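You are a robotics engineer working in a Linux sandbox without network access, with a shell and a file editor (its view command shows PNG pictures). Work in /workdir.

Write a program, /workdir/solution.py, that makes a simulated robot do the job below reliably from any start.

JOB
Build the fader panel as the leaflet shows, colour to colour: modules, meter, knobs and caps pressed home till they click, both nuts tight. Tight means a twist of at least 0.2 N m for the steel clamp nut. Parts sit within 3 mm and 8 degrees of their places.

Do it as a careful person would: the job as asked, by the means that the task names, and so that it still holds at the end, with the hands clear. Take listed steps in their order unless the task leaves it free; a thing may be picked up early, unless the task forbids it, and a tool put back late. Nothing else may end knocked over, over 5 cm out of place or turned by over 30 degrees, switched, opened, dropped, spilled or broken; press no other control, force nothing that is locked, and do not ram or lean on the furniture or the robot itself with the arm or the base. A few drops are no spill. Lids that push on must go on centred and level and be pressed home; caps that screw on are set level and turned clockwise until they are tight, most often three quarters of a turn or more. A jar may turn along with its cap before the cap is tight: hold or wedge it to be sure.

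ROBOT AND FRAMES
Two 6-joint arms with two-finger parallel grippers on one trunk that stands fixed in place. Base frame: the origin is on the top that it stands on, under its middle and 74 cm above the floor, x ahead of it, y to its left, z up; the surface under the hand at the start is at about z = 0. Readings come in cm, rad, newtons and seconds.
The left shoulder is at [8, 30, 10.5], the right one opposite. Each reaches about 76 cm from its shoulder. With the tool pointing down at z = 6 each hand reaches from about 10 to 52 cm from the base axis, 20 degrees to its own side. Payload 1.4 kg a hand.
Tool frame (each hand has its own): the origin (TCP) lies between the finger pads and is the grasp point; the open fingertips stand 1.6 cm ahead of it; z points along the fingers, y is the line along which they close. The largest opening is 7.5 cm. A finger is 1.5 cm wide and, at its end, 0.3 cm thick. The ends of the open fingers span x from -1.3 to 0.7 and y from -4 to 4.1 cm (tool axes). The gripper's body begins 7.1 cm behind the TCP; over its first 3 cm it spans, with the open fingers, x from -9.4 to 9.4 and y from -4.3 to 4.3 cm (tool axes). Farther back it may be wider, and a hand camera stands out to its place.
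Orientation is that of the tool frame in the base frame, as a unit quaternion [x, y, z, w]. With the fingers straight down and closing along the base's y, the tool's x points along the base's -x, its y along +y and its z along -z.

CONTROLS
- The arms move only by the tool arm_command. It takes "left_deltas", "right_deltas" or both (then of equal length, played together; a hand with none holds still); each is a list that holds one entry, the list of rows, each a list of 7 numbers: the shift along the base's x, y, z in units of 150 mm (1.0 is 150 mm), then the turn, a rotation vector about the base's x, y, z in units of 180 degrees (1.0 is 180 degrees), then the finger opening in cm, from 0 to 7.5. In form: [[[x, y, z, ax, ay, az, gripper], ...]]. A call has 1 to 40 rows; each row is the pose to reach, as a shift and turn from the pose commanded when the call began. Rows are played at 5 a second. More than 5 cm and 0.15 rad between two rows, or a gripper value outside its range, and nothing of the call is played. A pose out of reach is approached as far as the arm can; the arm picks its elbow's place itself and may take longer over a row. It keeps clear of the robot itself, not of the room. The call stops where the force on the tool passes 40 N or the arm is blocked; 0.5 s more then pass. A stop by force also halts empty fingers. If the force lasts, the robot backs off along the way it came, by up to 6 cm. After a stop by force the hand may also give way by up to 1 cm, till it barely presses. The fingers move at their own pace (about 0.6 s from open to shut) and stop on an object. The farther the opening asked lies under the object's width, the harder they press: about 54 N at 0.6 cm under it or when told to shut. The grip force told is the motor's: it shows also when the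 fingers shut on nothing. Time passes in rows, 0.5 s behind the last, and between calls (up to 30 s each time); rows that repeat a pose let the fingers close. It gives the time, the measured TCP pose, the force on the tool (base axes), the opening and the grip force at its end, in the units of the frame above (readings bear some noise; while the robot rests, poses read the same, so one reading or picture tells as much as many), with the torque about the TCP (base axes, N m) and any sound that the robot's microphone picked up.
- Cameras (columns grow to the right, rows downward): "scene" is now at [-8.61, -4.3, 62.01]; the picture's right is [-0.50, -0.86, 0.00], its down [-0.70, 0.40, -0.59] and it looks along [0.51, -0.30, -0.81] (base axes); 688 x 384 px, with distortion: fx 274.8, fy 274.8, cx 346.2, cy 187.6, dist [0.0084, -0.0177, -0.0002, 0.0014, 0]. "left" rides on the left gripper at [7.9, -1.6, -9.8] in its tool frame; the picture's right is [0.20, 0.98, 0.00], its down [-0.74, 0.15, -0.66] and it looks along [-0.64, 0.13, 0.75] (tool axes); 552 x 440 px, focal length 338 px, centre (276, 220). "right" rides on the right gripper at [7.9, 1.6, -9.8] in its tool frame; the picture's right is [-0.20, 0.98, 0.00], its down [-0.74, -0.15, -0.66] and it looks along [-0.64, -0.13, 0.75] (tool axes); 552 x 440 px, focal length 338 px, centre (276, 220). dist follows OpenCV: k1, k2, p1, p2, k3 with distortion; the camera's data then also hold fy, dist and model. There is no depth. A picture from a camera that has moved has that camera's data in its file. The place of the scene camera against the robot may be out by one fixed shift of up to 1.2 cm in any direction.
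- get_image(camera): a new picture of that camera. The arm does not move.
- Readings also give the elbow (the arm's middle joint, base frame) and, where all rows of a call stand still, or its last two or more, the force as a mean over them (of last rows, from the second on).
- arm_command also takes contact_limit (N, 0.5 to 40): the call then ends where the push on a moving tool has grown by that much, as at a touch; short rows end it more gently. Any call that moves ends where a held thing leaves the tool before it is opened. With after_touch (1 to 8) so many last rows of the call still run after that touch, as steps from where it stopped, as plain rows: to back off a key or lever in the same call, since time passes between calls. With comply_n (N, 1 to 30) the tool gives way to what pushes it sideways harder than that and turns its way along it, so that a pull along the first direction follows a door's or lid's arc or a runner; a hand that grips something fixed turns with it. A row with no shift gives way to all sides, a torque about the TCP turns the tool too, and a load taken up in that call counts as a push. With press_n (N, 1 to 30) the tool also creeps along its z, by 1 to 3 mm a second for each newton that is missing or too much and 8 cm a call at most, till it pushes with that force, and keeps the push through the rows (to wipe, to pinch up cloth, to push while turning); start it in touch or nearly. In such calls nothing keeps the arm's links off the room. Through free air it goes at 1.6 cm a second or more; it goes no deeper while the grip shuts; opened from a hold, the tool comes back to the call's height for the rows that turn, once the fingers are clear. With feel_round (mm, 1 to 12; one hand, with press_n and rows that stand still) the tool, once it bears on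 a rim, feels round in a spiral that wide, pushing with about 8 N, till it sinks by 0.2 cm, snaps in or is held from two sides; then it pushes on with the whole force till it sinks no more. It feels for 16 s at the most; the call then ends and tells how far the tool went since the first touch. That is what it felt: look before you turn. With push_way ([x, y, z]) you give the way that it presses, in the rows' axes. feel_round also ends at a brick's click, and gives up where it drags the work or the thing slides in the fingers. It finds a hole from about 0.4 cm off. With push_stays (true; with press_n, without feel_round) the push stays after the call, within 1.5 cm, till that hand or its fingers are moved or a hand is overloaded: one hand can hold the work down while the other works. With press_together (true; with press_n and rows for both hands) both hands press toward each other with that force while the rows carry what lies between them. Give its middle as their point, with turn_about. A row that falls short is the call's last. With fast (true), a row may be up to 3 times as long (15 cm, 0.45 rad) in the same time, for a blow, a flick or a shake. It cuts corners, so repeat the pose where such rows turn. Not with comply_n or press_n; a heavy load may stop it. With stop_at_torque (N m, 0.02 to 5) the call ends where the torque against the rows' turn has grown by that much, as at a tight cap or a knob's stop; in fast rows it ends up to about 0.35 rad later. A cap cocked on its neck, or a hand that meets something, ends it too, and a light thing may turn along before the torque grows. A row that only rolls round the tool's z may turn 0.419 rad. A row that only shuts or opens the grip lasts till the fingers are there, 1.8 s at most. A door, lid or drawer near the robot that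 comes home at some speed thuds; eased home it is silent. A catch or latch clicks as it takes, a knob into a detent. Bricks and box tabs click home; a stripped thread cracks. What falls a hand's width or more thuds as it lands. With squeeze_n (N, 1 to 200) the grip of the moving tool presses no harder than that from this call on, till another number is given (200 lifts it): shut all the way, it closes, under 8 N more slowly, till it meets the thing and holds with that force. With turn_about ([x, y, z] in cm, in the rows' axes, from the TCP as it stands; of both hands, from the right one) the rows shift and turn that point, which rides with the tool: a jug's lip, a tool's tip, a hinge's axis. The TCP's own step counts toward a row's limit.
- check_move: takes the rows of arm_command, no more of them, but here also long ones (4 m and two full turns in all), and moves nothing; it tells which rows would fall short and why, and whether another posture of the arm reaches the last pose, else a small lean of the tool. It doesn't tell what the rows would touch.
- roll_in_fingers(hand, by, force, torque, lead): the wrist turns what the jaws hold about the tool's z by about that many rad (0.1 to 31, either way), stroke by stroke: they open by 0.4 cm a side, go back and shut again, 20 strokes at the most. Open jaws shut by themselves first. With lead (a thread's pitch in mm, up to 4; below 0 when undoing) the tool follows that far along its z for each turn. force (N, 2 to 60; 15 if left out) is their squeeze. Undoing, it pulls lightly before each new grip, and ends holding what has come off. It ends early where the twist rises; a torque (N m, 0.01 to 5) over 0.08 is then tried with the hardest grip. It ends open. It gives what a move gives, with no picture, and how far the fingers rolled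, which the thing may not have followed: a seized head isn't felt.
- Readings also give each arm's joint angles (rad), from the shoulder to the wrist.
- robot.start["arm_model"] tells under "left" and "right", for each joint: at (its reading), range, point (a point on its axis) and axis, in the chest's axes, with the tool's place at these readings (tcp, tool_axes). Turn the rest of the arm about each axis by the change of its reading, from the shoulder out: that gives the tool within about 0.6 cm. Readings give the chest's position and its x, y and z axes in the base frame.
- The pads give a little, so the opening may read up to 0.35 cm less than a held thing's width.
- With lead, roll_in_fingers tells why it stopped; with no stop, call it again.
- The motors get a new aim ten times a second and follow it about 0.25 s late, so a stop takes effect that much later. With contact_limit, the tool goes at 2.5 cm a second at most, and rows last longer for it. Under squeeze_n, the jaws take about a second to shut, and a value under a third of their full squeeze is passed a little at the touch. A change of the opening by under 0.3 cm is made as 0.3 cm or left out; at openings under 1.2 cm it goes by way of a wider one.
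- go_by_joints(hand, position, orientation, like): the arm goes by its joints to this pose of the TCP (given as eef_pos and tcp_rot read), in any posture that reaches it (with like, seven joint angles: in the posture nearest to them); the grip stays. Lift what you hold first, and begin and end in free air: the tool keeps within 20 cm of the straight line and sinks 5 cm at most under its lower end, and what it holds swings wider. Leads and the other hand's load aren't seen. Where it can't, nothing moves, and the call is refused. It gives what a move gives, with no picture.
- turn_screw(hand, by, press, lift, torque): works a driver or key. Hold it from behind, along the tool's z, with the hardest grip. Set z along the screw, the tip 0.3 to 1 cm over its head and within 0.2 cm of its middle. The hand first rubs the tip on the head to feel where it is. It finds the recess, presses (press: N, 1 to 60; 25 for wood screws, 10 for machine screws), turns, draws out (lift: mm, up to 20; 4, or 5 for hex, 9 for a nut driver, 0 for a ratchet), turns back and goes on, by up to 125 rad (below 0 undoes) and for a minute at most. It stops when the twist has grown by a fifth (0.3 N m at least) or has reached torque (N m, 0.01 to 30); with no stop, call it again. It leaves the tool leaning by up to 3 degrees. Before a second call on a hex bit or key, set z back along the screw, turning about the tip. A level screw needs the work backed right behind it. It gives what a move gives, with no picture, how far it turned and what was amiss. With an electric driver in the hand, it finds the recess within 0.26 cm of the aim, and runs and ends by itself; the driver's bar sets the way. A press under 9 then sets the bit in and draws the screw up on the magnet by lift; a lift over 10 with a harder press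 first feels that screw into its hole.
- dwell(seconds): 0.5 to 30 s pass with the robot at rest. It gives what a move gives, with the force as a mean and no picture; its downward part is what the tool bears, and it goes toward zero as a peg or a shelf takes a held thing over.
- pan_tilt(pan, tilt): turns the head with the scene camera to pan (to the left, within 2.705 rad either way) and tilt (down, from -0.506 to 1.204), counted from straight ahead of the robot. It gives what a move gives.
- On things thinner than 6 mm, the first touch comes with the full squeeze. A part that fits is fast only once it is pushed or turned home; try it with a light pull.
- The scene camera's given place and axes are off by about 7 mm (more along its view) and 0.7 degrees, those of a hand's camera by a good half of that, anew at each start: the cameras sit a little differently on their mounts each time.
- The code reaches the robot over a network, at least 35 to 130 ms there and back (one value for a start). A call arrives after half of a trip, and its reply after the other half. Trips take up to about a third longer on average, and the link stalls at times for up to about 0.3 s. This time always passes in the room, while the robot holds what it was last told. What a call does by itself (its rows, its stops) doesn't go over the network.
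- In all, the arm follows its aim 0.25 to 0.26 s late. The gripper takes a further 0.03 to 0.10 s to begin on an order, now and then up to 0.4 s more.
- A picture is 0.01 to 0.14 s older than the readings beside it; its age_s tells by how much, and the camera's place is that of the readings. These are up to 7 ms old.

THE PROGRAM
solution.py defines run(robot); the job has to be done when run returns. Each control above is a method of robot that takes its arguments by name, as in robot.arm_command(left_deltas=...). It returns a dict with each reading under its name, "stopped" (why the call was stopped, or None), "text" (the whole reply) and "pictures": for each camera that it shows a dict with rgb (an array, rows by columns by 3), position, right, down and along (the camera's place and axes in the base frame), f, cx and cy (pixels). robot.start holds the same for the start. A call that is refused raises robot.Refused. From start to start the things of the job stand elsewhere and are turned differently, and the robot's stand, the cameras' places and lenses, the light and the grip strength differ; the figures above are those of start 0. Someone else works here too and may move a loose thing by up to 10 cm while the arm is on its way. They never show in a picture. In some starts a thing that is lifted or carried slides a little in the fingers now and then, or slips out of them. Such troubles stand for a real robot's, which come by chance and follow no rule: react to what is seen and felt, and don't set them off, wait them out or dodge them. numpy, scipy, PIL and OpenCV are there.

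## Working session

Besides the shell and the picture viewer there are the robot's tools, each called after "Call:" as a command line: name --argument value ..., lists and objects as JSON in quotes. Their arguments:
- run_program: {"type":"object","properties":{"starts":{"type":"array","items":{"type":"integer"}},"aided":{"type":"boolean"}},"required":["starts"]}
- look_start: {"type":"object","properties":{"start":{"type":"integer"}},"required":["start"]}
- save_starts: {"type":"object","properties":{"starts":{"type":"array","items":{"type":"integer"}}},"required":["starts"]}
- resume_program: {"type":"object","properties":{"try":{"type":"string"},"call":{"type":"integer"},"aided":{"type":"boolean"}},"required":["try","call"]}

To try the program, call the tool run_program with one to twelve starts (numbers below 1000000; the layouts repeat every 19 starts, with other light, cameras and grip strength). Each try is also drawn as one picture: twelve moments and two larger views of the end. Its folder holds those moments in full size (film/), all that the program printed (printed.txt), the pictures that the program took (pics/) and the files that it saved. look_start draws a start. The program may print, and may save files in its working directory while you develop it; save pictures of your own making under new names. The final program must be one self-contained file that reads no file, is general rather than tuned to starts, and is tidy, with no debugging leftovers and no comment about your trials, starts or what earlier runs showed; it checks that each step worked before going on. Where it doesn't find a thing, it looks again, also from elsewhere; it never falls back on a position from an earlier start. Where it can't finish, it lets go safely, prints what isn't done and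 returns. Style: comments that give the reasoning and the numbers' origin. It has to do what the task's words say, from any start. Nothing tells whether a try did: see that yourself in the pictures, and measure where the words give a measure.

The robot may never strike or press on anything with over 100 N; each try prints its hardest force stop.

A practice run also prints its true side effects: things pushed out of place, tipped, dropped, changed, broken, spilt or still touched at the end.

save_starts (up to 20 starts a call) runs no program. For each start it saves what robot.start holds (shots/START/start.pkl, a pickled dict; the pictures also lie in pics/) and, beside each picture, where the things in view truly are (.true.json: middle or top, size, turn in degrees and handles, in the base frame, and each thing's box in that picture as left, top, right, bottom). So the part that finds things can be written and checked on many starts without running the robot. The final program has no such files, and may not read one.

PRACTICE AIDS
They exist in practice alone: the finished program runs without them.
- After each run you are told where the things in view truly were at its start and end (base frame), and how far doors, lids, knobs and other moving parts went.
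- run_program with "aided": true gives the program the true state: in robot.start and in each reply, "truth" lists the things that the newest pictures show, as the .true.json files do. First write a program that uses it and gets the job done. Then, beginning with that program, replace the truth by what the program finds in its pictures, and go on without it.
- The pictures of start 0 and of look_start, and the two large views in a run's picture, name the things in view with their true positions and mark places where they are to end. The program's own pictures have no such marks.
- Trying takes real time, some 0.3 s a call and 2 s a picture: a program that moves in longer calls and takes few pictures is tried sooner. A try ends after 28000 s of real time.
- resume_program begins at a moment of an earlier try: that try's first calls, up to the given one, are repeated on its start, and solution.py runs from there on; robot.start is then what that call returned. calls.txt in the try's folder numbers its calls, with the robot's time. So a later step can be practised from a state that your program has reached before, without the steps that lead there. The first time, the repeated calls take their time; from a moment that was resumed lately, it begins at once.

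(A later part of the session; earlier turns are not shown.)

```bash
cd /workdir && cat src/h_look.py
```

```text
from g_grasp import *
from base import say  # DEV

# ---------------------------------------------------------------------------
# Getting about and looking round.
# ---------------------------------------------------------------------------


class Trouble(Exception):
    """A step went wrong in a way that a new try may mend."""


class Load:
    """A thing in the fingers. hold is its pose in the tool's frame, and origin the move that took it.

    One camera tells its distance only by its size, to a millimetre or two; farther is the
    correction along the line of sight that contacts at known heights have shown.
    """

    def __init__(self, thing, hold, origin, farther):
        self.thing, self.origin, self.width, self.farther = thing, origin, origin.width, farther
        # The pads centre it and turn its nearest axis along the way they close.
        across = hold[1, :3]
        k = np.argmax(np.abs(across))
        R = hold[:3, :3] if thing.kind.turns == 24 and k < 2 else (
            rotation(np.cross(hold[:3, k] * np.sign(across[k]), EY)) @ hold[:3, :3])
        self.point = min((grip[0] for grip in thing.kind.grips), key=lambda p: np.linalg.norm(apply(hold, p)))
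        self.hold = pose(apply(hold, self.point) * (1, 0, 1) - R @ self.point, R)
        self.gripped = self.seen = self.hold
        self.expect(self.hold, (0.25, 0.04, 0.15), (0.7, 2.5, 0.7))
        self.clearest = 0.8  # the best support that its fits have had

    def scatter_of(self, hold, shift, degrees):
        return spread(pose(apply(hold, self.point)), shift, np.array(degrees) * DEG)

    def expect(self, hold, shift, degrees):
        self.usual, self.scatter = hold, self.scatter_of(hold, shift, degrees)

    @property
    def points(self):
        return apply(self.hold, self.thing.kind.points)

    @property
    def firm(self):
        """Whether it still sits between the pads about as it was gripped."""
        slid = (apply(self.hold, self.point) - apply(self.gripped, self.point))[2]
        return slid < 0.45 and angle_between(self.hold[:3, 2], self.gripped[:3, 2]) < 15 * DEG

    def see(self, picture, mount, pressing):
        """Measures the hold. False if the thing isn't seen in the fingers."""
        back, first = inverse(mount), self.seen is self.gripped
        sight = unit(apply(back @ self.seen, self.point))

        def fitted(hold, scatter, tries):
            return best_fit(picture, self.thing.shape, back @ hold, carried(back, scatter), (), tries, self.clearest - 0.1)

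        def moved(fit):
            # Only a shift across the view counts: a thing's apparent size changes with the light.
            return np.linalg.norm(np.cross(apply(fit.T, self.point), sight)) > (0.35 if first else 0.14)

        fit = plain = fitted(self.usual, self.scatter, 2)
        if moved(fit) or fit.support < self.clearest - 0.1:
            # One camera can't tell a slide from a shift across its view, but things slide downwards.
            down = unit(-(picture.camera @ back)[2, :3] * (1, 0, 1))
            scatter = self.scatter_of(self.seen, (0.08 + 0.07 * first, 0.04, 0.08), (1, 3, 1))
            scatter[:3, :3] += 0.25 * np.outer(down, down)
            slid = fitted(shifted(self.seen, 0.3 * down), scatter, 5)
            if moved(slid) and slid.support > fit.support + (-0.05 if moved(fit) else 0.1):
                fit = slid
        # A touch may have swung it about the line between the pads. But while it is
        # pressed into its place, that place hides some of its edges.
        pivot, least = pose(apply(self.seen, self.point)), (10 if self.thing.kind.small else 2) * DEG
        for angle in (0, 20, -20, 40, -40, 60, -60, 80, -80):
            if fit.support < self.clearest - (0.45 if pressing else 0.3):
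                hold = pivot @ turn(angle * DEG * EY) @ inverse(pivot) @ self.seen
                swung = fitted(hold, self.scatter_of(hold, (0.4, 0.05, 0.3), (2, 9, 2)), 2)
                if swung.support > fit.support + 0.13 and angle_between(swung.T[:3, 2], plain.T[:3, 2]) > least:
                    fit = swung
        self.support = fit.support  # DEV
        if fit.support < (0.5 if moved(fit) else 0.4):
            return False
        self.seen, self.clearest = mount @ fit.T, max(self.clearest, fit.support)
        self.hold = mount @ shifted(fit.T, self.farther * sight)
        if fit is not plain:
            self.expect(self.seen, (0.15, 0.04, 0.12), (0.7, 2.5, 0.7))
            say('   refit', round(plain.support, 2))  # DEV
        return True

    def touches(self, picture, T, height):
        """Learns from a picture that showed it at T while it bore on something of known height."""
        sight = unit(apply(T, self.point) - picture.camera[:3, 3])
        self.farther = float(np.clip(self.farther + 0.8 * (height - T[2, 3]) / sight[2], -0.3, 0.3))


class Scout:
    """Both arms, the bench, and all that it takes to know where things are."""

    # Half a module's length round each thing may be in the way after someone has moved it,
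    # so long ways keep above the tallest of them.
    CLUTTER = box_solid((-100, -150, 0), (150, 150, MAT + 4.2))

    def __init__(self, robot):
        self.robot = robot
        self.arms = [Arm(robot, hand) for hand in ("left", "right")]
        self.random = np.random.default_rng(0)
        self.bench, self.planner, self.views = None, None, {}

    # -- Moving ---------------------------------------------------------------

    def surroundings(self, arm):
        """The solids in an arm's way, and those that it keeps out of on long ways."""
        other = next(a for a in self.arms if a is not arm)
        studs = box_solid((-10.2, -17.2, 0), (10.2, 11.2, STUD_TOP)).moved(self.bench.console)
        return self.bench.room + self.bench.solids() + arm_solids(other), [self.CLUTTER, studs]

    def obstacles(self, arm):
        return Obstacles(sum(self.surroundings(arm), []))

    def verify(self, arm):
        """Raises Trouble if the last move was stopped or the load has gone."""
        if arm.load and arm.opening < arm.load.width - 0.6:
            self.lose(arm)
        if arm.reply["stopped"]:
            raise Trouble(f"the {arm.hand} arm was stopped: {arm.reply['stopped']}")

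    def lose(self, arm):
        thing, arm.load = arm.load.thing, None
        self.bench.leads.append((arm.tool[:3, 3] * (1, 1, 0) + MAT * EZ, thing.colour or thing.kind))
        raise Trouble(f"the {thing} has left the fingers")

    def travel(self, arm, q, opening=None):
        """Takes an arm to joint readings by a free way, after the other one has made room."""
        for other in self.arms:
            if other is not arm and not other.parked:
                self.park(other)
        self.drive(arm, q, arm.grip if opening is None else opening)

    def drive(self, arm, q, opening):
        # A way that was barred is tried again higher up.
        for least in (0, 2, 4):
            legs = plan_way(arm, q, opening, *self.surroundings(arm), least)
            if legs is None:
                raise Trouble(f"no free way for the {arm.hand} arm")
            arm.parked = False
            if opening > arm.opening and legs[0] and guard_room(arm.chain, arm.here, opening) < 2:
                # There is no room to open the fingers before the hand has risen.
                arm.cruise(legs[:1])
                self.verify(arm)
                legs = legs[1:]
            arm.grip = opening
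            arm.cruise(legs)
            self.verify(arm)
            if np.abs(arm.q - q).max() < 0.07:
                return
            say('  fell short', arm.q - q)  # DEV
        raise Trouble(f"the {arm.hand} arm doesn't get there")

    def glide(self, arm, *goals, free=True):
        """Moves the tool along straight lines."""
        path, origin = [], arm.tool
        for goal in goals:
            part, origin = arm.line(goal, origin=origin), goal
            if part is None:
                raise Trouble(f"beyond the {arm.hand} arm's reach")
            path += part
        arm.follow(path, free=free)
        self.verify(arm)

    def rise(self, arm, height, way=EZ):
        arm.follow([raised(arm, arm.here, h, way) for h in np.linspace(0, height, int(height) + 2)[1:]])
        self.verify(arm)

    def park(self, arm):
        """Folds an arm high on its own side, as far out as the wall allows."""
        outward, obstacles = np.sign(arm.chain.foot[1]) * arm.chain.sign[0], self.obstacles(arm)
        for heading in (50, 35, 20, 5):
            q = np.array([outward * heading * DEG, -0.11, 1.87, 1.38, np.pi / 2, 0])
            if obstacles.room(arm, q, OPEN) >= 3:
                break
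        self.drive(arm, q, arm.grip)
        arm.parked = True

    # -- Taking pictures ------------------------------------------------------

    def look(self, arm, pressing=False):
        """A picture of the hand's camera, placed by the console where that is in view."""
        model, bench = arm.model, self.bench
        model.drift = np.eye(4)
        picture = arm.picture()
        if arm.load:
            picture.shows_load = arm.load.see(picture, model.mount, pressing)
            picture.blockers += [s.moved(inverse(model.mount) @ arm.load.hold) for s in arm.load.thing.shape.solids]
        T, covariance = model.prior(picture.state, bench.console)
        if pressing:
            # The joints give behind their encoders.
            covariance = covariance + spread(inverse(model.mount), 0.35, 1.0 * DEG)
        screens = [solid.moved(inverse(picture.camera)) for thing in bench.loose() for solid in thing.solids]
        fit = best_fit(picture, bench.built, T, covariance, screens, tries=6 if len(model.sightings) < 8 else 2)
        sound = not pressing and fit.support > 0.6
        if fit.support < 0.62 and fit.count > 100 and len(model.sightings) >= 8:
            # Now and then the joints come to rest a centimetre off their readings.
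            wide = best_fit(picture, bench.built, T, covariance + spread(inverse(model.mount), 0.7, 1.3 * DEG), screens, tries=3)
            if wide.support > fit.support + 0.12:
                fit, sound = wide, False
                say('   wide')  # DEV
        picture.anchored = fit.support > (0.6 if len(model.sightings) < 8 else 0.5) and fit.count > 60
        if picture.anchored:
            miss = gap(picture.camera @ inverse(model.mount), bench.console @ inverse(model.mount @ fit.T))  # DEV
            say('   look', arm.hand, round(fit.support, 2), fit.count, round(fit.strain, 1), miss[:3], miss[3:] / DEG, *(('load', round(arm.load.support, 2), apply(arm.load.hold, arm.load.point), gap(arm.load.usual, arm.load.hold)[3:] / DEG) if arm.load else ()))  # DEV
            if sound and (fit.strain < 7 or len(model.sightings) < 12):
                model.learn(picture.state, bench.console, fit)
            picture.camera = bench.console @ inverse(fit.T)
            model.drift = picture.camera @ inverse(arm.tool @ model.mount)
        else:  # DEV
            say('   look', arm.hand, 'free', round(fit.support, 2), fit.count, *(('load', round(arm.load.support, 2), apply(arm.load.hold, arm.load.point), gap(arm.load.usual, arm.load.hold)[3:] / DEG) if arm.load else ()))  # DEV
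        return picture

    def study(self, arm):
        picture = self.look(arm)
        self.bench.notice(picture)
        return picture

    def locate_console(self):
        """Finds the console with the scene camera, turning the head if it has to."""
        data, (pan, tilt) = self.robot.start["pictures"]["scene"], self.robot.start["head pan, tilt"]
        for turn_by in (0, 0, 0.4, -0.4, 0.8):
            console = find_console(Picture(data))
            if console is not None:
                self.bench = Bench(console)
                self.planner = Planner(self.bench, self.arms)
                return
            self.robot.pan_tilt(pan=pan + turn_by, tilt=tilt)
            data = self.robot.get_image(camera="scene")["pictures"]["scene"]
        raise Trouble("the console isn't in sight")

    def aimed_at(self, arm, point, distances, count):
        """Random readings with which the camera looks at a point from such a distance; the sight lines."""
        yaw, tilt, distance = self.random.uniform((-np.pi, -0.25, distances[0]), (np.pi, 0.5, distances[1]), (count, 3)).T
        R = Rotation.from_euler("ZY", np.c_[yaw, -tilt]).as_matrix() @ DOWN
        sight = R @ arm.model.mount[:3, 2] * distance[:, None]
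        q = arm.model.rough_readings(pose(point - sight - R @ arm.model.mount[:3, 3], R))
        good = arm.chain.leeway(q) > 0.07
        return q[good], sight[good]

    def see_fingers(self, arm):
        """The fingers show how the camera sits on the hand."""
        picture = arm.picture()
        picture.blockers = []
        fit = best_fit(picture, finger_shape(arm.hand, arm.opening), *arm.model.prior(None, np.eye(4)))
        say('   fingers', arm.opening, round(fit.support, 2))  # DEV
        if fit.support > 0.5:
            arm.model.learn(None, np.eye(4), fit)

    def calibrate(self, arm):
        """Looks at the console from the postures that tell most about the arm's errors."""
        console, model, obstacles = self.bench.console, arm.model, self.obstacles(arm)
        self.see_fingers(arm)
        views = []
        for distances in ((19, 30), (25, 45)):
            if len(views) < 30:
                readings, sights = self.aimed_at(arm, apply(console, (0, -2, DECK)), distances, 300)
                views += [(q, np.linalg.norm(sight)) for q, sight in zip(readings[:70], sights)
                          if obstacles.room(arm, q, OPEN) > 1.5]

        def gain(view):
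            q, distance = view
            _, J, scatter = model.expect((q, np.sign(q - arm.q)), console)
            learnt = np.linalg.slogdet(np.eye(6) + np.linalg.solve(scatter * (distance / 20) ** 2, J @ model.covariance @ J.T))[1]
            # The first view is a plain one that shows the whole console.
            return learnt - (3 * abs(q[5]) + abs(distance - 27) if not done else 0)

        done = 0
        for _ in range(min(12, len(views))):
            q, _ = views.pop(int(np.argmax([gain(view) for view in views])))
            try:
                self.travel(arm, q, (OPEN, 5, 3, 1.8, OPEN)[done])
            except Trouble:
                continue
            if self.look(arm).anchored:
                model.drift, done = np.eye(4), done + 1
                if done == 5:
                    say('calibrated', arm.hand, gap(model.design, model.mount)[:3], model.value[:6] / DEG, model.value[6:9])  # DEV
                    return
                if done > 1:
                    self.see_fingers(arm)
        raise Trouble(f"the {arm.hand} camera doesn't find the console")

    def overviews(self, arm):
        """Postures high over the table, each with the cells of the bench's grid that it shows well."""
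        if arm not in self.views:
            cells, obstacles, lens = self.bench.cells, self.obstacles(arm), arm.picture()
            screens, views = self.bench.room[2:] + self.bench.frame.solids, []
            # The hand points down, more or less, at any heading and roll.
            for q in self.random.uniform([-1.8, -0.4, 0.8, 0.9, 1.0, -1.95], [1.8, 0.7, 2.1, 1.48, 2.15, 1.95], (1200, 6)):
                T = arm.model.tool(q)
                if len(views) < 350 and 9 < T[2, 3] < 30 and T[2, 2] < -0.6 and obstacles.room(arm, q, OPEN) > 2:
                    lens.camera = T @ arm.model.mount
                    sight = cells - lens.camera[:3, 3]
                    distance = np.linalg.norm(sight, axis=1)
                    shown = (distance < 43) & (-sight[:, 2] > 0.6 * distance) & lens.inside(lens.pixel(cells), 18)
                    shown[shown] = lens.shows(cells[shown], screens, 0.5)
                    views.append((q, shown))
            self.views[arm] = views
        return self.views[arm]

    def sweep(self, arm, interest, least, until=lambda: False):
        """Takes the overviews that show most of the interesting cells, whose interest then fades."""
        views = self.overviews(arm)
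        for _ in range(10):
            worth = [interest @ shown - 2 * np.abs(q - arm.q).max() for q, shown in views]
            q, shown = views[int(np.argmax(worth))]
            if until() or (interest * (interest > 0.2)) @ shown < least:
                return
            del views[int(np.argmax(worth))]
            try:
                self.travel(arm, q, OPEN)
            except Trouble:
                continue
            self.study(arm)
            interest[shown] *= 0.1

    def survey(self):
        self.locate_console()
        bench = self.bench
        for arm in self.arms:
            self.park(arm)
        interest = np.ones(len(bench.cells))
        for arm in self.arms:
            self.calibrate(arm)
            # Each arm's errors tell a little about where the robot truly stands against the console.
            base = sum(a.model.value[Calibration.FOOT][:2] for a in self.arms) * 0.4
            bench.room = room_solids(bench.console, flat_pose(*base, 0))
            share = np.where(bench.cells[:, 1] * arm.chain.foot[1] > 0, 1, 0.15 if arm is self.arms[0] else 1)
            mine = interest * share
            self.sweep(arm, mine, 5)
            interest = mine / share
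        say('survey', [(str(t), t.middle.round(1).tolist(), round(t.doubt, 2)) for t in bench.things])  # DEV

    def inspect(self, point, earlier=()):
        return self.study(self.view(point, earlier))

    def view(self, point, earlier=()):
        """Brings a camera near a point, on another side than the earlier pictures were. Returns its arm."""
        options = []
        for arm in self.arms:
            readings, sights = self.aimed_at(arm, point, (16, 34), 600)
            costs = 0.25 * np.linalg.norm(sights, axis=1) + 0.3 * np.abs(readings - arm.q).max(axis=1) + arm.parked
            for picture in earlier:
                costs += 6 * np.maximum(unit(sights) @ unit(point - picture.camera[:3, 3]) - 0.6, 0)
            options += [(cost, arm, q, sight) for cost, q, sight in zip(costs, readings, sights)]
        screens = Obstacles(self.bench.room[1:] + [s for s in self.bench.solids() if s.clearance(point) > 0.7])
        obstacles = {arm: self.obstacles(arm) for arm in self.arms}
        for _, arm, q, sight in sorted(options, key=lambda option: option[0])[:200]:
            line = point + 0.5 * EZ - np.linspace(0.05, 0.8, 25)[:, None] * sight
            if screens.clearance(line) > 0.3 and obstacles[arm].room(arm, q, OPEN) > 0.5:
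                self.travel(arm, q, OPEN)
                return arm
        raise Trouble("no view of that place")

    def find(self, kind, colour):
        """A loose part of this kind: known already, or looked for where there are signs of it, then everywhere."""
        bench, tried = self.bench, []

        def known():
            return [thing for thing in bench.all_of(kind, colour) if not thing.seated]

        for search in range(3):
            for _ in range(8):
                if known():
                    return known()[0]
                # A cap of that colour may have been taken for another kind.
                signs = [(t.middle, t.views) for t in bench.loose() if t.kind in CAPS and t.colour == colour
                         and kind in CAPS and (not t.sure or t.doubt > 0.3 or len(bench.all_of(t.kind, colour)) > 1)]
                signs = [(point, []) for point, what in bench.leads[::-1] if what in (kind, colour or kind)
                         and all(np.linalg.norm((point - t.middle)[:2]) > 2.5 for t in bench.things)] + signs
                signs = [s for s in signs if sum(np.linalg.norm(s[0] - point) < 3 for point in tried) < 2]
                if not signs:
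                    break
                point, views = signs[0]
                tried.append(point)
                say(' inspect', point)  # DEV
                try:
                    self.inspect(point, views)
                except Trouble:
                    tried.append(point)
            # Who moves a thing leaves it within 10 cm.
            last = bench.last_seen.get((kind, colour))
            near = np.ones(len(bench.cells)) if last is None or search else (
                np.linalg.norm((bench.cells - last)[:, :2], axis=1) < 14) * 3.0
            say(' sweep', search, last)  # DEV
            for arm in sorted(self.arms, key=lambda a: np.linalg.norm(near @ bench.cells / near.sum() - a.chain.foot)):
                self.sweep(arm, near, 4, known)
        if known():
            return known()[0]
        raise Trouble(f"the {colour + ' ' if colour else ''}{kind.name} is nowhere to be seen")
```

```bash
cd /workdir && cat src/j_job.py
```

```text
from i_hands import *

# ---------------------------------------------------------------------------
# Putting the parts in.
# ---------------------------------------------------------------------------


class Fitter(Hands):
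    # Where a part is aimed at each try, in units of its play: later tries search round the best guess.
    SEARCH = [np.zeros(3)] * 4 + [(1 + k / 8) * rotation(2.4 * k * EZ)[0] for k in range(12)]
    PRESSES = (13, 20, 27, 33)  # N: push fits take up to about 25, and a call stops at 40

    def aim(self, arm, T):
        """Brings the load just above T, by the pictures. Returns its height over it."""
        load, kind = arm.load, arm.load.thing.kind
        reach = np.abs(kind.feet).max(axis=0) + 1e-6
        # A small part may lean a little, which leaves the last corrections to the wrist with its shorter lever.
        twist = np.minimum(np.array([0.1 / reach[1], 0.1 / reach[0], 0.7 * kind.play / reach.max()]),
                           (2.0 if kind.small else 1.3) * DEG)
        for attempt in range(8):
            self.watch(arm)
            if not load.firm:
                raise Trouble(f"the {load.thing} has shifted in the fingers")
            point = load.hold[:3, 3]
            height = (arm.tool @ load.hold)[2, 3] - T[2, 3]
            landing = arm.model.tool(arm.lowered(arm.here, point, height)) @ load.hold
            miss = max(np.linalg.norm((apply(landing, kind.feet) - apply(T, kind.feet))[:, :2], axis=1).max() / kind.play,
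                       np.abs(gap(T, landing)[3:5] / twist[:2]).max() / 1.8)
            say('  aim', round(miss, 1), round(height, 2), gap(T, landing)[:2], gap(T, landing)[3:] / DEG)  # DEV
            # The joints stick and slip by about a millimetre, so the wish for precision is eased by and by.
            if 0.1 < height < 1.0 and miss < 1 + 0.15 * attempt or attempt == 7:
                return height
            q = arm.reaches(T @ inverse(load.hold), 0.015)
            if q is None:
                raise Trouble(f"the {load.thing} sits too badly in the fingers")
            goal = arm.model.tool(arm.lowered(q, point, -np.clip(height, 0.45, 0.65)))
            if np.linalg.norm(gap(arm.tool, goal)[:3]) > 1.0:
                self.glide(arm, goal)
            arm.settle(goal, (0.8 * kind.play, 0.8 * kind.play, 0.3), twist, point, tries=4)

    def gauge(self, arm):
        """The picture and pose of a load that bears on something, and the height of its highest foot."""
        drift = arm.model.drift
        picture = self.watch(arm, pressing=True)
        T, arm.model.drift = arm.tool @ arm.load.hold, drift
        return picture, T, apply(T, arm.load.thing.kind.feet)[:, 2].max()

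    def push(self, arm, T, force):
        """Pushes the load, which is about at T, straight down."""
        q = arm.model.readings(T @ inverse(arm.load.hold))
        arm.command([arm.pushing(arm.here if q is None else q, arm.load.hold[:3, 3], force)], free=False)

    def enter(self, arm, brim, height):
        """Lowers the load on its recess or post. False if it stays on top."""
        load, kind = arm.load, arm.load.thing.kind
        # Commanded 7 mm past the brim, the arm presses with about 5 N if the part doesn't go in.
        arm.follow([arm.lowered(arm.here, load.hold[:3, 3], share * (height + 0.7)) for share in (0.5, 1)], free=False)
        picture, T, top = self.gauge(arm)
        say(' ## dip', kind.name, gap(brim, T)[:3], round(top - kind.brim, 2), gap(brim, T)[3:] / DEG, arm.force, round(load.farther, 2))  # DEV
        if kind.small and top > kind.brim - 0.25 and np.linalg.norm(gap(brim, T)[:2]) < 2 * kind.play:
            self.push(arm, brim, 12)
            picture, T, top = self.gauge(arm)
            say(' ## firm', kind.name, gap(brim, T)[:3], round(top - kind.brim, 2), gap(brim, T)[3:] / DEG, arm.force)  # DEV
        if top < kind.brim - 0.25:
            return True
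        if kind.small and picture.anchored:
            load.touches(picture, T, kind.brim)
        return False

    def slide_home(self, arm, target, clicks):
        """Takes a load that has entered all the way down. False if it sticks or doesn't click."""
        load, kind = arm.load, arm.load.thing.kind
        end = shifted(target, THREAD * EZ) if kind is NUT else target
        if kind not in CAPS:
            arm.follow(arm.line(shifted(end, -0.15 * EZ) @ inverse(load.hold), 0.6) or [arm.here], free=False)
            self.push(arm, end, 4)
            _, T, top = self.gauge(arm)
            say(' ## slid', kind.name, gap(end, T)[:3], round(top - end[2, 3], 2), gap(end, T)[3:] / DEG, arm.force)  # DEV
            # The catch of a push fit begins 2 mm above its seat.
            if top > end[2, 3] + {BAR: 0.3, NUT: 0.45}.get(kind, 0.6):
                return False
        if kind not in (BAR, NUT):
            for force in self.PRESSES:
                if arm.clicks == clicks and not arm.reply["stopped"]:
                    self.push(arm, target, force)
                    say('  press', force, arm.force)  # DEV
            if not arm.aim_known:
                arm.relax()
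            self.push(arm, target, 1)
            picture, T, top = self.gauge(arm)
            say(' ## home', kind.name, arm.hand, gap(target, T)[:3], round(top - kind.seat, 2), gap(target, T)[3:] / DEG, 'cam', picture.camera[:3, :3].T @ gap(target, T)[:3], round(load.farther, 2))  # DEV
            if arm.clicks == clicks or top > kind.seat + 0.35:
                return False
            if kind.small and picture.anchored:
                load.touches(picture, T, kind.seat)
                self.farther.setdefault((arm.hand, kind), []).append(load.farther)
        return True

    def put_in(self, arm, target):
        load = arm.load
        thing, kind = load.thing, load.thing.kind
        brim = shifted(target, (kind.brim - kind.seat) * EZ)
        self.travel(arm, raised(arm, arm.model.readings(brim @ inverse(load.hold)), 1.6))
        obstacles, stuck = self.planner.obstacles(), 0
        for offset in self.SEARCH:
            height = self.aim(arm, shifted(brim, kind.play * offset))
            if stuck == 3 or not obstacles.admit(shifted(target, 0.3 * EZ) @ inverse(load.hold), arm.opening + 0.4, 0):
                break
            above, clicks = arm.lowered(arm.here, load.hold[:3, 3], height - 0.55), arm.clicks
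            if self.enter(arm, brim, height):
                if self.slide_home(arm, target, clicks):
                    self.let_go(arm, load.width + RELEASE)
                    return self.confirm(arm, thing, shifted(target, THREAD * EZ) if kind is NUT else target)
                stuck += 1
                arm.follow(arm.line(arm.model.tool(above), 0.6) or [above], free=False)
            else:
                arm.follow([above], free=False)
        raise Trouble(f"the {thing} doesn't go in")

    def confirm(self, arm, thing, target):
        """Checks that a part has stayed in its place after the fingers have left."""
        bench = self.bench
        for again in (False, True):
            if again:
                arm = self.view(apply(target, thing.kind.mark), [picture])
            picture = self.look(arm)
            T = inverse(picture.camera) @ target
            fit = best_fit(picture, thing.shape, T, spread(T, (0.05, 0.05, 0.2), 1.0 * DEG), bench.screens(picture), tries=2)
            miss = gap(target, picture.camera @ fit.T)
            say(' confirm', thing, round(fit.support, 2), fit.count, miss[:3], miss[3:] / DEG)  # DEV
            if fit.support > 0.4 and np.abs(miss[:3]).max() < 0.35:
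                bench.seat(thing, target)
                return thing
        # It may be perched there, at a height where it would not be looked for.
        fit = best_fit(picture, thing.shape, T, spread(T, 0.5, 8 * DEG), bench.screens(picture))
        if fit.support > 0.65:
            perched = Thing(thing.kind, thing.colour, thing.kind.plain(picture.camera @ fit.T), flat=False)
            perched.level = apply(perched.pose, thing.kind.corners)[:, 2].min()
            bench.things.append(perched)
        bench.leads.append((apply(target, thing.kind.middle), thing.colour or thing.kind))
        raise Trouble(f"the {thing} hasn't stayed in its place")


# ---------------------------------------------------------------------------
# The nuts.
# ---------------------------------------------------------------------------

THREAD = 0.6  # a nut slides down its stud until it is this far above the bar
PITCH = 0.1  # and then sinks by this much with each turn


class Screwing:
    """A nut on its stud, and the stroke with which an arm turns it: tool poses, clockwise round its axis."""

    STEPS = 48  # to a full turn
    PAD = np.array([0.05, 0, 1.0])  # the point between the pads that is on the nut's axis
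    WIDE = 4.6  # the opening that clears the nut on the quick way back
    # N m as read. The joints' friction adds up to 0.1 to the 0.2 that is asked for; the grip slips at 0.8.
    SNUG, TIGHT = 0.28, 0.48

    def __init__(self, job, nut, arm):
        self.job, self.nut, self.heights, self.turns = job, nut, [THREAD], 0.0
        self.seat = pose((*nut.pose[:2, 3], NUT.seat), nut.pose[:3, :3])
        obstacles, best = job.planner.obstacles(nut), -np.inf
        for other, pitch in itertools.product(job.arms, PITCHES[2:-2]):
            R = turned(tool_pose(np.zeros(3), 0, pitch)[:3, :3], self.STEPS)[::-1]
            # The fingertips pass 4 mm over the bar.
            poses = pose(self.seat[:3, 3] + 0.88 * EZ - R @ self.PAD, R)
            readings = other.model.rough_readings(poses)
            good = other.chain.leeway(readings) > 0.07
            good[good] = [obstacles.room(other, q, self.WIDE) > 0.1 for q in readings[good]]
            runs = np.cumprod([np.roll(good, -k) for k in range(self.STEPS)], axis=0).sum(axis=0)
            merit = runs.max() - abs(pitch) / (4 * DEG) + 4 * (other is arm)
            if runs.max() > 4 and merit > best:
                best, self.arm, self.poses = merit, other, np.roll(poses, -np.argmax(runs), axis=0)[:runs.max()]
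        if best == -np.inf:
            raise Trouble("there is no room to turn the nut")
        say(' ring', self.arm.hand, len(self.poses), round(np.degrees(np.arccos(-self.poses[0][2, 2]))))  # DEV

    @property
    def height(self):
        """Over the bar. One picture tells it to a millimetre, so the last five are carried on by the turns."""
        return float(np.median(self.heights[-5:]))

    def path(self, steps, depth=0.0):
        """The readings at these steps of the stroke, which may be fractions."""
        # The last picture's correction holds for one roll of the hand only.
        self.arm.model.drift = np.eye(4)
        poses = [pose(self.seat[:3, 3]) @ turn(-2 * np.pi * step / self.STEPS * EZ)
                 @ shifted(self.poses[0], -self.seat[:3, 3] - depth * EZ) for step in steps]
        return [self.arm.chain.within(self.arm.model.readings(T), 0.04) for T in poses]

    def take_hold(self, force):
        """Brings the open fingers to the stroke's beginning, measures the nut's height and grips it."""
        arm, job = self.arm, self.job
        if np.linalg.norm(apply(arm.tool, self.PAD) - self.seat[:3, 3] - EZ) > 1.5:
            q = self.path([0])[0]
            job.travel(arm, raised(arm, q, job.HOVER), self.WIDE)
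            arm.follow([raised(arm, q, height) for height in (2.4, 1.8, 1.2, 0.6)] + [q])
            job.verify(arm)
        else:
            arm.set_grip(self.WIDE)
            step = np.argmax(np.einsum("nij,ij->n", self.poses[:, :3, :3], arm.tool[:3, :3]))
            arm.follow(self.path(np.linspace(step, 0, step // 3 + 2)[1:]), free=False, fast=True)
            job.verify(arm)
            arm.rest()
        picture = job.look(arm)
        T = inverse(picture.camera) @ self.nut.pose
        fit = best_fit(picture, self.nut.shape, T, spread(T, (0.04, 0.04, 0.25), 1 * DEG), tries=2)
        if fit.support > 0.5 and picture.anchored:
            self.heights.append((picture.camera @ fit.T)[2, 3] - NUT.seat)
        say('  nut', round(fit.support, 2), round(self.heights[-1], 2), round(self.height, 2), apply(arm.model.mount @ fit.T, (0, 0, 0.75)))  # DEV
        job.bench.seat(self.nut, shifted(self.seat, max(self.height, 0) * EZ))
        arm.settle(self.poses[0], (0.3, 0.3, 0.2), 4 * DEG, self.PAD, tries=2)
        arm.set_grip(0, squeeze_n=force)
        if abs(arm.opening - 2.45) > 0.35:
            raise Trouble("the fingers aren't on the nut")

    def turn(self, first, last, depth=0.0, **options):
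        """Turns the gripped nut from one step to another. Returns the clockwise twist that it then bears."""
        arm = self.arm
        rows = int(np.ceil(abs(last - first) / (3 if options.get("fast") else 1)))
        arm.follow(self.path(np.linspace(first, last, rows + 1)[1:], depth), free=False, **options)
        say('  turn', round(last, 1), arm.reply[arm.hand + '_wrist_torque'], arm.force, arm.opening)  # DEV
        self.job.verify(arm)
        turns = (last - first) / self.STEPS
        self.heights, self.turns = [height - PITCH * turns for height in self.heights], self.turns + turns
        return arm.reply[arm.hand + "_wrist_torque"][2]

    def run_down(self):
        """Spins the nut to two turns above the bar with a light grip, which slips before it can strain the thread."""
        for _ in range(9 * self.STEPS // len(self.poses)):
            # Once the thread has taken, the count of turns is a second guard against going too far.
            if self.height < 0.25 or self.height < 0.42 and self.turns > 4.4:
                return
            self.take_hold(12)
            # While the thread has yet to take, the nut is turned slowly and pushed down with about 3 N.
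            starting = self.height > THREAD - 0.06
            self.turns = min(self.turns, 1.0) if starting else self.turns
            self.turn(0, len(self.poses) - 1, 0.15 * (self.height > THREAD - 0.1), fast=not starting)
        raise Trouble("the nut doesn't go down")

    def tighten(self, limit):
        """Turns the nut with the hardest grip, in steps that get shorter as the twist grows, until it bears limit."""
        for _ in range(6 * self.STEPS // len(self.poses)):
            self.take_hold(200)
            at, step = 0.0, 0.5
            while at + step <= len(self.poses) - 1:
                twist, at = self.turn(at, at + step), at + step
                if twist >= limit:
                    if self.height > 0.32:
                        raise Trouble("the nut jams above the bar")
                    self.heights = [0.0] * 5
                    return
                step = 0.5 if twist > 0.3 else 1 if twist > 0.14 else min(2 * step, 4)
        raise Trouble("the nut doesn't get tight")

    def screw(self, limit=None):
        """Runs the nut down and, given a twist, tightens it; then the hand leaves."""
        for left in (3, 2, 1, 0):
            try:
                self.run_down()
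                if limit:
                    self.tighten(limit)
                return
            except Trouble as trouble:
                say('TROUBLE', trouble)  # DEV
                if not left:
                    raise
            finally:
                self.job.let_go(self.arm, self.WIDE)


# ---------------------------------------------------------------------------
# The job.
# ---------------------------------------------------------------------------


class Job(Fitter):
    def __init__(self, robot):
        super().__init__(robot)
        self.done, self.nuts, self.tight = set(), [], False

    def install(self, kind, colour, home):
        """Fetches a part and puts it in; one that lies badly is first laid down better. False if that fails."""
        troubles = 0
        for _ in range(12):
            try:
                arm = self.take(kind, colour, home)
                target = self.planner.way_home(arm, home) if arm.load.origin.direct and arm.load.firm else None
                if target is None:
                    self.lay_down(arm, home)
                    continue
                thing = self.put_in(arm, target)
            except Trouble as trouble:
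                say('TROUBLE', trouble)  # DEV
                self.free_hands(home)
                troubles += 1
                if troubles == 5:
                    break
                continue
            if kind is NUT:
                self.nuts.append(Screwing(self, thing, arm))
                self.robot.snapshot(self, 'screw')  # DEV
                self.nuts[-1].screw(Screwing.SNUG if len(self.nuts) == 2 else None)
            return True
        return False

    def work(self):
        if self.bench is None:  # DEV
            self.survey()
        for step in STEPS:
            # A part that fails gets another turn after the others of its step.
            for part in step * 2:
                kind, colour, x, y = part
                if part not in self.done:
                    self.robot.snapshot(self, f'{colour} {kind.name}')  # DEV
                    if self.install(kind, colour, self.bench.console @ flat_pose(x, y, kind.seat)):
                        self.done.add(part)
            if not self.done.issuperset(step):
                raise Trouble("the leaflet's next step can't be begun")
            if len(self.nuts) == 2 and not self.tight:
                # Only now that both are down: one nut alone would lever the bar up over the modules' edge.
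                for nut in self.nuts:
                    nut.screw(Screwing.TIGHT)
                self.tight = True

    def withdraw(self):
        """Leaves both hands empty and clear of the work."""
        if self.bench:
            self.free_hands(self.bench.console)
            for arm in self.arms * 2:
                if not arm.parked:
                    with contextlib.suppress(Trouble):
                        self.park(arm)

    def undone(self):
        names = [f"{colour or ''} {kind.name}".strip() for step in STEPS for kind, colour, *place in step
                 if (kind, colour, *place) not in self.done]
        return names + ["tightening the nuts"] * (not self.tight)


def run(robot):
    job = Job(robot)
    try:
        job.work()
    except (Trouble, robot.Refused) as trouble:
        print("Stopped:", trouble)
    finally:
        job.withdraw()
    print("Not done: " + ", ".join(job.undone()) if job.undone() else "The panel is built.")
```

```bash
cd /workdir && cat src/c_models.py; ls -la dev | head -150; ls runs
```

```text
from b_vision import *

# ---------------------------------------------------------------------------
# The things of the job. Sizes are triangulated from hand camera pictures.
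# Each frame has its origin in the middle of the thing's underside, z up.
# ---------------------------------------------------------------------------

COLOURS = ("red", "yellow", "blue", "green")  # the bays, from left (+y) to right
MAT = 1.0  # top of the parts board over the table
DECK = 4.37  # top of the console over the table
BAY_FLOOR = 1.95
MODULE_SEAT = 2.055  # a module hangs by its face plate, just clear of the floor
BAY_Y = {colour: (1.5 - i) * 4.2 for i, colour in enumerate(COLOURS)}
PLATE = 2.68  # top of a module's face plate
POST_X = {"knob": 5.3, "fader cap": -2.59, "keycap": -6.72}
STUD_X, STUD_Y, STUD_TOP = 8.3, 9.7, 7.12
METER_X, METER_Y = -2.0, -13.3


def console_shape():
    """Origin on the table under the middle of the four bays; the studs are towards +x."""
    s = Shape(0.5)
    s.box(-10.19, 10.19, -17.19, 11.19, MAT, DECK)
    s.solids = [box_solid((x0, -17.19, MAT), (x1, 11.19, DECK)) for x0, x1 in ((-10.19, -7.57), (7.57, 10.19))]
    walls = [11.19]
    for colour, y in BAY_Y.items():
        s.pocket(-7.57, 7.57, y - 1.87, y + 1.87, DECK)
        s.patch(-1.02, 5.02, y - 0.42, y + 0.42, BAY_FLOOR, "yellow", weight=0.5)
        s.patch(-9.97, -8.85, y - 1.71, y + 1.71, DECK, colour)
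        walls += [y + 1.87, y - 1.87]
    walls.append(-17.19)
    s.solids += [box_solid((-10.19, a, MAT), (10.19, b, DECK)) for a, b in zip(walls[1::2], walls[::2])]
    s.pocket(METER_X - 3.37, METER_X + 3.37, METER_Y - 2.37, METER_Y + 2.37, DECK)
    for side in (1, -1):
        s.shaft(STUD_X, side * STUD_Y, DECK, STUD_TOP - 0.2, 0.295, weight=0.5)
    return s


def module_shape(colour):
    s = Shape(0.4)
    s.box(-8.58, 8.58, -2.035, 2.035, PLATE - 0.31, PLATE, colour="light", edges="tb")
    s.box(-7.45, 7.45, -1.78, 1.78, 0, PLATE - 0.31, edges="sb", weight=0.5)
    s.box(0.65, 2.56, -1.27, 1.27, PLATE, 4.11, colour=colour)
    x = POST_X["fader cap"]
    s.patch(x - 2.57, x + 2.57, -0.16, 0.16, PLATE, "dark")
    s.step = 0.25
    s.box(x - 0.7, x + 0.7, -0.405, 0.405, PLATE, 2.73, colour="dark", edges="tb")
    s.box(x - 0.375, x + 0.375, -0.145, 0.145, 2.73, 3.57, edges="t", weight=0.3)
    x = POST_X["keycap"]
    s.box(x - 0.712, x + 0.712, -0.712, 0.712, PLATE, 2.73, colour="dark", edges="tb")
    s.box(x - 0.241, x + 0.241, -0.241, 0.241, 2.73, 3.425, colour=colour, edges="ts")
    x = POST_X["knob"]
    s.ring(x, 0, 2.87, 0.56, weight=0.5)
    s.shaft(x, 0, 2.87, 3.7, 0.295, weight=0.3)
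    return s


def meter_shape(colour=None):
    s = Shape(0.4)
    s.box(-3.6, 3.6, -2.58, 2.58, 1.91, 3.49, round_by=0.19)
    s.box(-3.26, 3.26, -2.26, 2.26, 0, 1.91, edges="sb")
    s.patch(-0.9, 2.89, -2.207, 2.207, 3.49, "light")
    s.step = 0.2
    s.disc(-2.1, 0, 3.49, 0.36, "light")
    return s


def bar_shape(colour=None):
    s = Shape(0.5)
    s.box(-1.0, 1.0, -10.79, 10.79, 0, 0.88)
    s.step = 0.2
    for side in (1, -1):
        s.disc(0, side * STUD_Y, 0.88, 0.34, "dark")
    return s


def gripper_solids(opening):
    """What the hand camera sees of fingers and gripper, in the tool's frame."""
    tip = [(0.78, -0.08, 1.45), (0.78, 0.3, 1.45), (-0.55, -0.08, 1.4), (-0.55, 0.3, 1.4)]
    knee = [(0.78, 0.76, -1.38), (0.78, 0.05, -1.38), (-2.9, 0.05, -1.38), (-1, 0.76, -1.38)]
    base = [(0.78, 2.45, -5), (0.78, 2.45, -7), (0.78, 0.25, -7), (-7, 0.25, -6), (-7, 0.25, -7), (-3, 2.45, -7)]
    solids = [box_solid((-5, -7, -9), (0.85, 7, -6.4))]
    for side in (1, -1):
        solids += [Solid((np.array(part) + (0, opening / 2, 0)) * (1, side, 1)) for part in (tip + knee, knee + base)]
    return solids


def finger_shape(hand, opening):
    """The edges of the fingers that the hand camera sees clearly; it sits off to one side."""
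    s = Shape(0.25)
    near = 1 if hand == "right" else -1
    for side in (1, -1):
        out = side * EY

        def edge(a, b, face1, face2):
            a, b = ((np.array(p) + (0, opening / 2, 0)) * (1, side, 1) for p in (a, b))
            s.line(a, b, unit(face1), unit(face2))

        edge((0.73, 0.277, 1.4), (0.73, 0.735, -1.38), EX, out + 0.2 * EZ - 0.4 * EX)
        edge((0.73, 0.735, -1.38), (0.73, 2.3, -5.09), EX, out + 0.5 * EZ - 0.4 * EX)
        if side != near or opening > 4:
            edge((-0.54, -0.056, 1.4), (-5.2, 0.23, -4), -out, EZ - EX)
            edge((0.73, -0.056, 1.4), (-0.54, -0.056, 1.4), -out, EZ)
        elif opening < 2.2:
            edge((0.73, -0.056, 1.4), (0.73, 0.28, -5.2), EX, -out)
    return s


def knob_shape(colour):
    s = Shape(0.2)
    s.shaft(0, 0, 0.88, 1.55, 0.793, colour)
    s.shaft(0, 0, 0.02, 0.88, 0.79)
    s.ring(0, 0, 1.55, 0.793, outline=colour)
    s.ring(0, 0, 0.02, 0.79, up=-EZ)
    s.disc(0, 0, 0, 0.31, None, up=-EZ, weight=0.2)
    point, along, out = s.round_points(0, 0, 0.88, 0.793)
    s.add(point, along, out, out, EZ, crease=colour, weight=3)
    return s


def fader_shape(colour):
    s = Shape(0.2)
    s.box(-1.191, 1.191, -0.684, 0.684, 0.01, 1.28, colour=colour)
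    s.patch(-0.1, 0.1, -0.656, 0.656, 1.32, "light")
    return s


def key_shape(colour):
    s = Shape(0.2)
    s.box(-0.931, 0.931, -0.931, 0.931, 0.02, 1.065, colour=colour)
    s.patch(-0.559, 0.559, -0.559, 0.559, 1.115, "light")
    return s


def nut_shape(colour=None):
    """A knurled head on a collar. Its faces mirror the room, but the chamfer is lighter than both."""
    s = Shape(0.22)
    s.shaft(0, 0, 0.36, 1.146, 1.27, weight=0.5)
    s.shaft(0, 0, 0, 0.36, 0.75, weight=0.3)
    s.solids.append(Solid(s.solids[0].corners * (0.95, 0.95, 1) + 0.154 * EZ))
    s.ring(0, 0, 1.3, 1.22, weight=2, crease="dark")
    point, along, out = s.round_points(0, 0, 1.146, 1.255)
    s.add(point, along, out, out, -EZ, crease="dark", weight=2)
    s.ring(0, 0, 0.36, 1.255, up=-EZ, weight=0.5)
    s.ring(0, 0, 0, 0.75, up=-EZ, weight=0.5)
    s.disc(0, 0, 1.3, 0.318, None)
    s.disc(0, 0, 0, 0.318, None, up=-EZ)
    return s


class Kind:
    """A sort of part.

    mark    its point that is easy to spot in a picture
    turns   in how many ways, round its z, it is the same; round ones get 24
    rests   its other ways of lying on a level, as turns from upright
    grips   (middle, closing direction, width) for the fingers
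    bite    how far past that middle the fingertips may go
    seat    its height over the table when it is home
    brim    the height at which it meets its recess or post
    foot    half the length and width of what has to fit there
    play    how far off that may be set down
    """

    def __init__(self, name, shape_of, mark, turns, rests, grips, bite, seat, brim, foot, play):
        self.name, self.mark, self.turns = name, np.array(mark, float), turns
        self.shapes = {colour: shape_of(colour) for colour in COLOURS + (None,)}
        self.corners = np.concatenate([s.corners for s in self.shapes[None].solids])
        self.middle = (self.corners.min(axis=0) + self.corners.max(axis=0)) / 2
        self.small = bool(np.ptp(self.corners, axis=0).max() < 3)
        self.limit = 0.55 if self.small else 0.4  # of the doubt with which it is still taken for found
        self.rests = [np.eye(3)] + [rotation(v) for v in rests]
        self.grips = [(np.array(p, float), axis, width) for p, axis, width in grips]
        self.bite, self.seat, self.brim, self.play = bite, seat, brim, play
        self.feet = np.array([(x, y, 0) for x in (foot[0], -foot[0]) for y in (foot[1], -foot[1])], float)
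        # Points all over it, for tests of clearance.
        points = np.r_[self.corners, self.shapes[None].point]
        self.points = points[np.unique(np.rint(points / 0.9), axis=0, return_index=True)[1]]
        self.spins = np.array([turn(2 * np.pi * k / turns * EZ) for k in range(turns)])

    def plain(self, T):
        """Of the like poses of a round part, the one with y level."""
        if self.turns < 24:
            return T
        z = T[:3, 2]
        y = unit(np.cross(EZ, z) if abs(z[2]) < 0.99 else np.cross(z, EX))
        R = np.c_[np.cross(y, z), y, z]
        return pose(apply(T, self.middle) - R @ self.middle, R)


def round_grips(z, width):
    return [((0, 0, z), rotation(k * np.pi / 12 * EZ) @ EY, width) for k in range(12)]


SIDE_X, SIDE_Y, OVER = np.pi / 2 * EX, np.pi / 2 * EY, np.pi * EY
PANEL = MODULE_SEAT + PLATE
MODULE = Kind("module", module_shape, (1.6, 0, 3.7), 1, [1.47 * EX, -1.47 * EX],
              [((1.6, 0, 3.45), EY, 2.55), ((1.6, 0, 3.45), EX, 1.92)],
              0.5, MODULE_SEAT, DECK, (7.45, 1.78), 0.1)
METER = Kind("meter", meter_shape, (1.0, 0, 3.49), 1, [], [((0, 0, 2.7), EY, 5.16)],
             0.5, 2.52, DECK, (3.26, 2.26), 0.1)
BAR = Kind("clamp bar", bar_shape, (0, STUD_Y, 0.88), 2, [],
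           [((0, y, 0.44), EX, 2.0) for y in (0, 1.5, -1.5)], 0.25, PANEL, STUD_TOP, (0, STUD_Y), 0.07)
NUT = Kind("nut", nut_shape, (0, 0, 1.3), 24, [SIDE_Y, OVER],
           round_grips(0.8, 2.52) + [((0, 0, 0.65), EZ, 1.3)], 0.9, PANEL + 0.88, STUD_TOP, (0, 0), 0.07)
KNOB = Kind("knob", knob_shape, (0, 0, 1.22), 24, [SIDE_Y, OVER],
            round_grips(0.83, 1.6) + [((0, 0, 0.83), EZ, 1.66)], 0.9, 4.98, 5.82, (0, 0), 0.06)
FADER = Kind("fader cap", fader_shape, (0, 0, 0.65), 2, [SIDE_X, SIDE_Y, OVER],
             [((0, 0, 0.65), axis, width) for axis, width in ((EY, 1.4), (EX, 2.4), (EZ, 1.3))],
             0.9, 4.92, 5.65, (0.6, 0.3), 0.08)
KEY = Kind("keycap", key_shape, (0, 0, 0.55), 4, [SIDE_Y, OVER],
           [((0, 0, 0.55), axis, width) for axis, width in ((EY, 1.9), (EX, 1.9), (EZ, 1.1))],
           0.9, 4.94, 5.5, (0.4, 0.4), 0.055)
CAPS = (KNOB, FADER, KEY)
CONSOLE = console_shape()

# (kind, colour, x, y in the console's frame), step by step as the leaflet shows them.
STEPS = [[(MODULE, colour, 0, y) for colour, y in BAY_Y.items()],
         [(METER, None, METER_X, METER_Y)],
         [(BAR, None, STUD_X, 0)],
         [(NUT, None, STUD_X, y) for y in (STUD_Y, -STUD_Y)],
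         *([(kind, colour, POST_X[kind.name], y) for colour, y in BAY_Y.items()] for kind in CAPS)]
total 1432
drwxr-xr-x 5 agent agent   4096 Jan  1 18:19 .
drwxr-xr-x 9 agent agent   4096 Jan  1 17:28 ..
drwxr-xr-x 2 agent agent   4096 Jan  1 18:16 __pycache__
-rw-r--r-- 1 agent agent 905800 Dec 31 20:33 armdata.pkl
-rw-r--r-- 1 agent agent   1553 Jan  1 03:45 armfit.py
-rw-r--r-- 1 agent agent   1555 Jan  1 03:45 armfit2.py
-rw-r--r-- 1 agent agent   5688 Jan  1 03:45 ba0.py
-rw-r--r-- 1 agent agent   2279 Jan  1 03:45 ba_b.py
-rw-r--r-- 1 agent agent   2856 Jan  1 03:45 ba_c.py
-rw-r--r-- 1 agent agent   1941 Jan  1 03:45 ba_f.py
-rw-r--r-- 1 agent agent   3816 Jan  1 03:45 ba_m.py
-rw-r--r-- 1 agent agent   1651 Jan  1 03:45 ba_n.py
-rw-r--r-- 1 agent agent   2116 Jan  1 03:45 ba_p.py
-rw-r--r-- 1 agent agent   2102 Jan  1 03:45 ba_s.py
-rw-r--r-- 1 agent agent   2700 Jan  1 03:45 base.py
-rw-r--r-- 1 agent agent    715 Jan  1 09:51 build.py
-rw-r--r-- 1 agent agent  95126 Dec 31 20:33 console.pkl
-rw-r--r-- 1 agent agent   1263 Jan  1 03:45 crops.py
-rw-r--r-- 1 agent agent    655 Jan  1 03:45 data.py
-rw-r--r-- 1 agent agent   4316 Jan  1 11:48 drive.py
-rw-r--r-- 1 agent agent   4647 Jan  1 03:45 exp.py
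-rw-r--r-- 1 agent agent    558 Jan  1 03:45 fkres.py
-rw-r--r-- 1 agent agent   2047 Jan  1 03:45 kin.py
-rw-r--r-- 1 agent agent   3525 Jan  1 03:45 kin2.py
-rw-r--r-- 1 agent agent   1285 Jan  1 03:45 m1.py
-rw-r--r-- 1 agent agent    812 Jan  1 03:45 mont.py
-rw-r--r-- 1 agent agent   1189 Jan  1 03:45 probe.py
-rw-r--r-- 1 agent agent     21 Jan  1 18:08 resume.txt
-rw-r--r-- 1 agent agent 114290 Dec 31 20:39 scene.pkl
-rw-r--r-- 1 agent agent    616 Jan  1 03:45 show.py
drwxr-xr-x 3 agent agent   4096 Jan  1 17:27 src_029
drwxr-xr-x 3 agent agent   4096 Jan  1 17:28 src_034
-rw-r--r-- 1 agent agent    526 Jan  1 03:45 step.py
-rw-r--r-- 1 agent agent    984 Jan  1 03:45 step2.py
-rw-r--r-- 1 agent agent      5 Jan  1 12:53 stop.txt
-rw-r--r-- 1 agent agent    129 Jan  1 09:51 stub.py
-rw-r--r-- 1 agent agent    739 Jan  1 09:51 sum.py
-rw-r--r-- 1 agent agent   5604 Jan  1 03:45 survey_exp.py
-rw-r--r-- 1 agent agent   1010 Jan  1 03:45 t_bar.py
-rw-r--r-- 1 agent agent    619 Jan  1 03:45 t_console.py
-rw-r--r-- 1 agent agent   1790 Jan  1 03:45 t_guard.py
-rw-r--r-- 1 agent agent   1330 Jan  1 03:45 t_guard2.py
-rw-r--r-- 1 agent agent   1460 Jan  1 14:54 t_guard3.py
-rw-r--r-- 1 agent agent   4269 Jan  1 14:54 t_guard4.py
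-rw-r--r-- 1 agent agent   1289 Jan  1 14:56 t_guard5.py
-rw-r--r-- 1 agent agent   1548 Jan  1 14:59 t_guard6.py
-rw-r--r-- 1 agent agent    906 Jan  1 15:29 t_guard7.py
-rw-r--r-- 1 agent agent   1278 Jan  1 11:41 t_hold.py
-rw-r--r-- 1 agent agent   2457 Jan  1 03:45 t_id.py
-rw-r--r-- 1 agent agent    487 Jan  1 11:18 t_m.py
-rw-r--r-- 1 agent agent   1248 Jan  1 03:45 t_moves.py
-rw-r--r-- 1 agent agent   1247 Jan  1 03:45 t_notice.py
-rw-r--r-- 1 agent agent   1289 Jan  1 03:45 t_plan.py
-rw-r--r-- 1 agent agent   1265 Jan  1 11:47 t_see.py
-rw-r--r-- 1 agent agent    858 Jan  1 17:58 t_short.py
-rw-r--r-- 1 agent agent    794 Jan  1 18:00 t_short2.py
-rw-r--r-- 1 agent agent   1334 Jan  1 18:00 t_short3.py
-rw-r--r-- 1 agent agent    396 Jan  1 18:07 t_short4.py
-rw-r--r-- 1 agent agent    780 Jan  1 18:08 t_short5.py
-rw-r--r-- 1 agent agent   1069 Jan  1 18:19 t_short6.py
-rw-r--r-- 1 agent agent   1804 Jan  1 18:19 t_short7.py
-rw-r--r-- 1 agent agent   1016 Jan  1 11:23 t_still.py
-rw-r--r-- 1 agent agent    988 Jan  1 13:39 t_stuck.py
-rw-r--r-- 1 agent agent   1648 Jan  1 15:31 t_stuck2.py
-rw-r--r-- 1 agent agent    865 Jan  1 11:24 t_wide.py
-rw-r--r-- 1 agent agent   3517 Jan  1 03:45 tools.py
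-rw-r--r-- 1 agent agent   1373 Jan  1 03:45 top.py
-rw-r--r-- 1 agent agent   1472 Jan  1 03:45 tri.py
-rw-r--r-- 1 agent agent   2643 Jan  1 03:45 tri2.py
-rw-r--r-- 1 agent agent   2053 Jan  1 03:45 v.py
-rw-r--r-- 1 agent agent    698 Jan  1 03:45 vb.py
-rw-r--r-- 1 agent agent   1703 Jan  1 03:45 x.py
-rw-r--r-- 1 agent agent   1205 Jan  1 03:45 x1.py
-rw-r--r-- 1 agent agent   1306 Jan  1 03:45 x2.py
-rw-r--r-- 1 agent agent   2597 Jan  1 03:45 x3.py
-rw-r--r-- 1 agent agent   1000 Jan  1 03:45 x4.py
-rw-r--r-- 1 agent agent   1510 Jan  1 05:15 x5.py
-rw-r--r-- 1 agent agent   1804 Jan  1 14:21 x_guard.py
-rw-r--r-- 1 agent agent    880 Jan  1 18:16 x_j4.py
-rw-r--r-- 1 agent agent   1412 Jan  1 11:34 x_ring.py
-rw-r--r-- 1 agent agent    834 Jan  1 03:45 zoom.py
-rw-r--r-- 1 agent agent    920 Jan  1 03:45 zoomt.py
002_start1
003_start0
004_start2
005_start0
005_start10
005_start11
005_start5
006_start13
006_start17
006_start6
007_start0
007_start5
008_start0
008_start5
009_start0
009_start5
010_start0
010_start2
011_start0
012_start11
012_start3
013_start11
013_start3
014_start0
014_start1
014_start2
014_start4
014_start5
014_start6
015_start1
015_start6
016_start6
017_start6
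018_start6
019_start6
020_start6
021_start6
022_start6
023_start2
024_start2
025_start6
026_start6
027_start6
028_start6
029_start0
029_start1
029_start2
029_start3
029_start4
029_start5
029_start7
029_start8
030_start8
031_start8
032_start2
033_start2
034_start20
034_start22
034_start23
034_start24
034_start25
034_start26
034_start28
034_start29
035_start2
035_start4
036_start7
037_start23
037_start24
037_start26
037_start30
037_start31
037_start32
037_start33
037_start34
038_start32
039_start32
```

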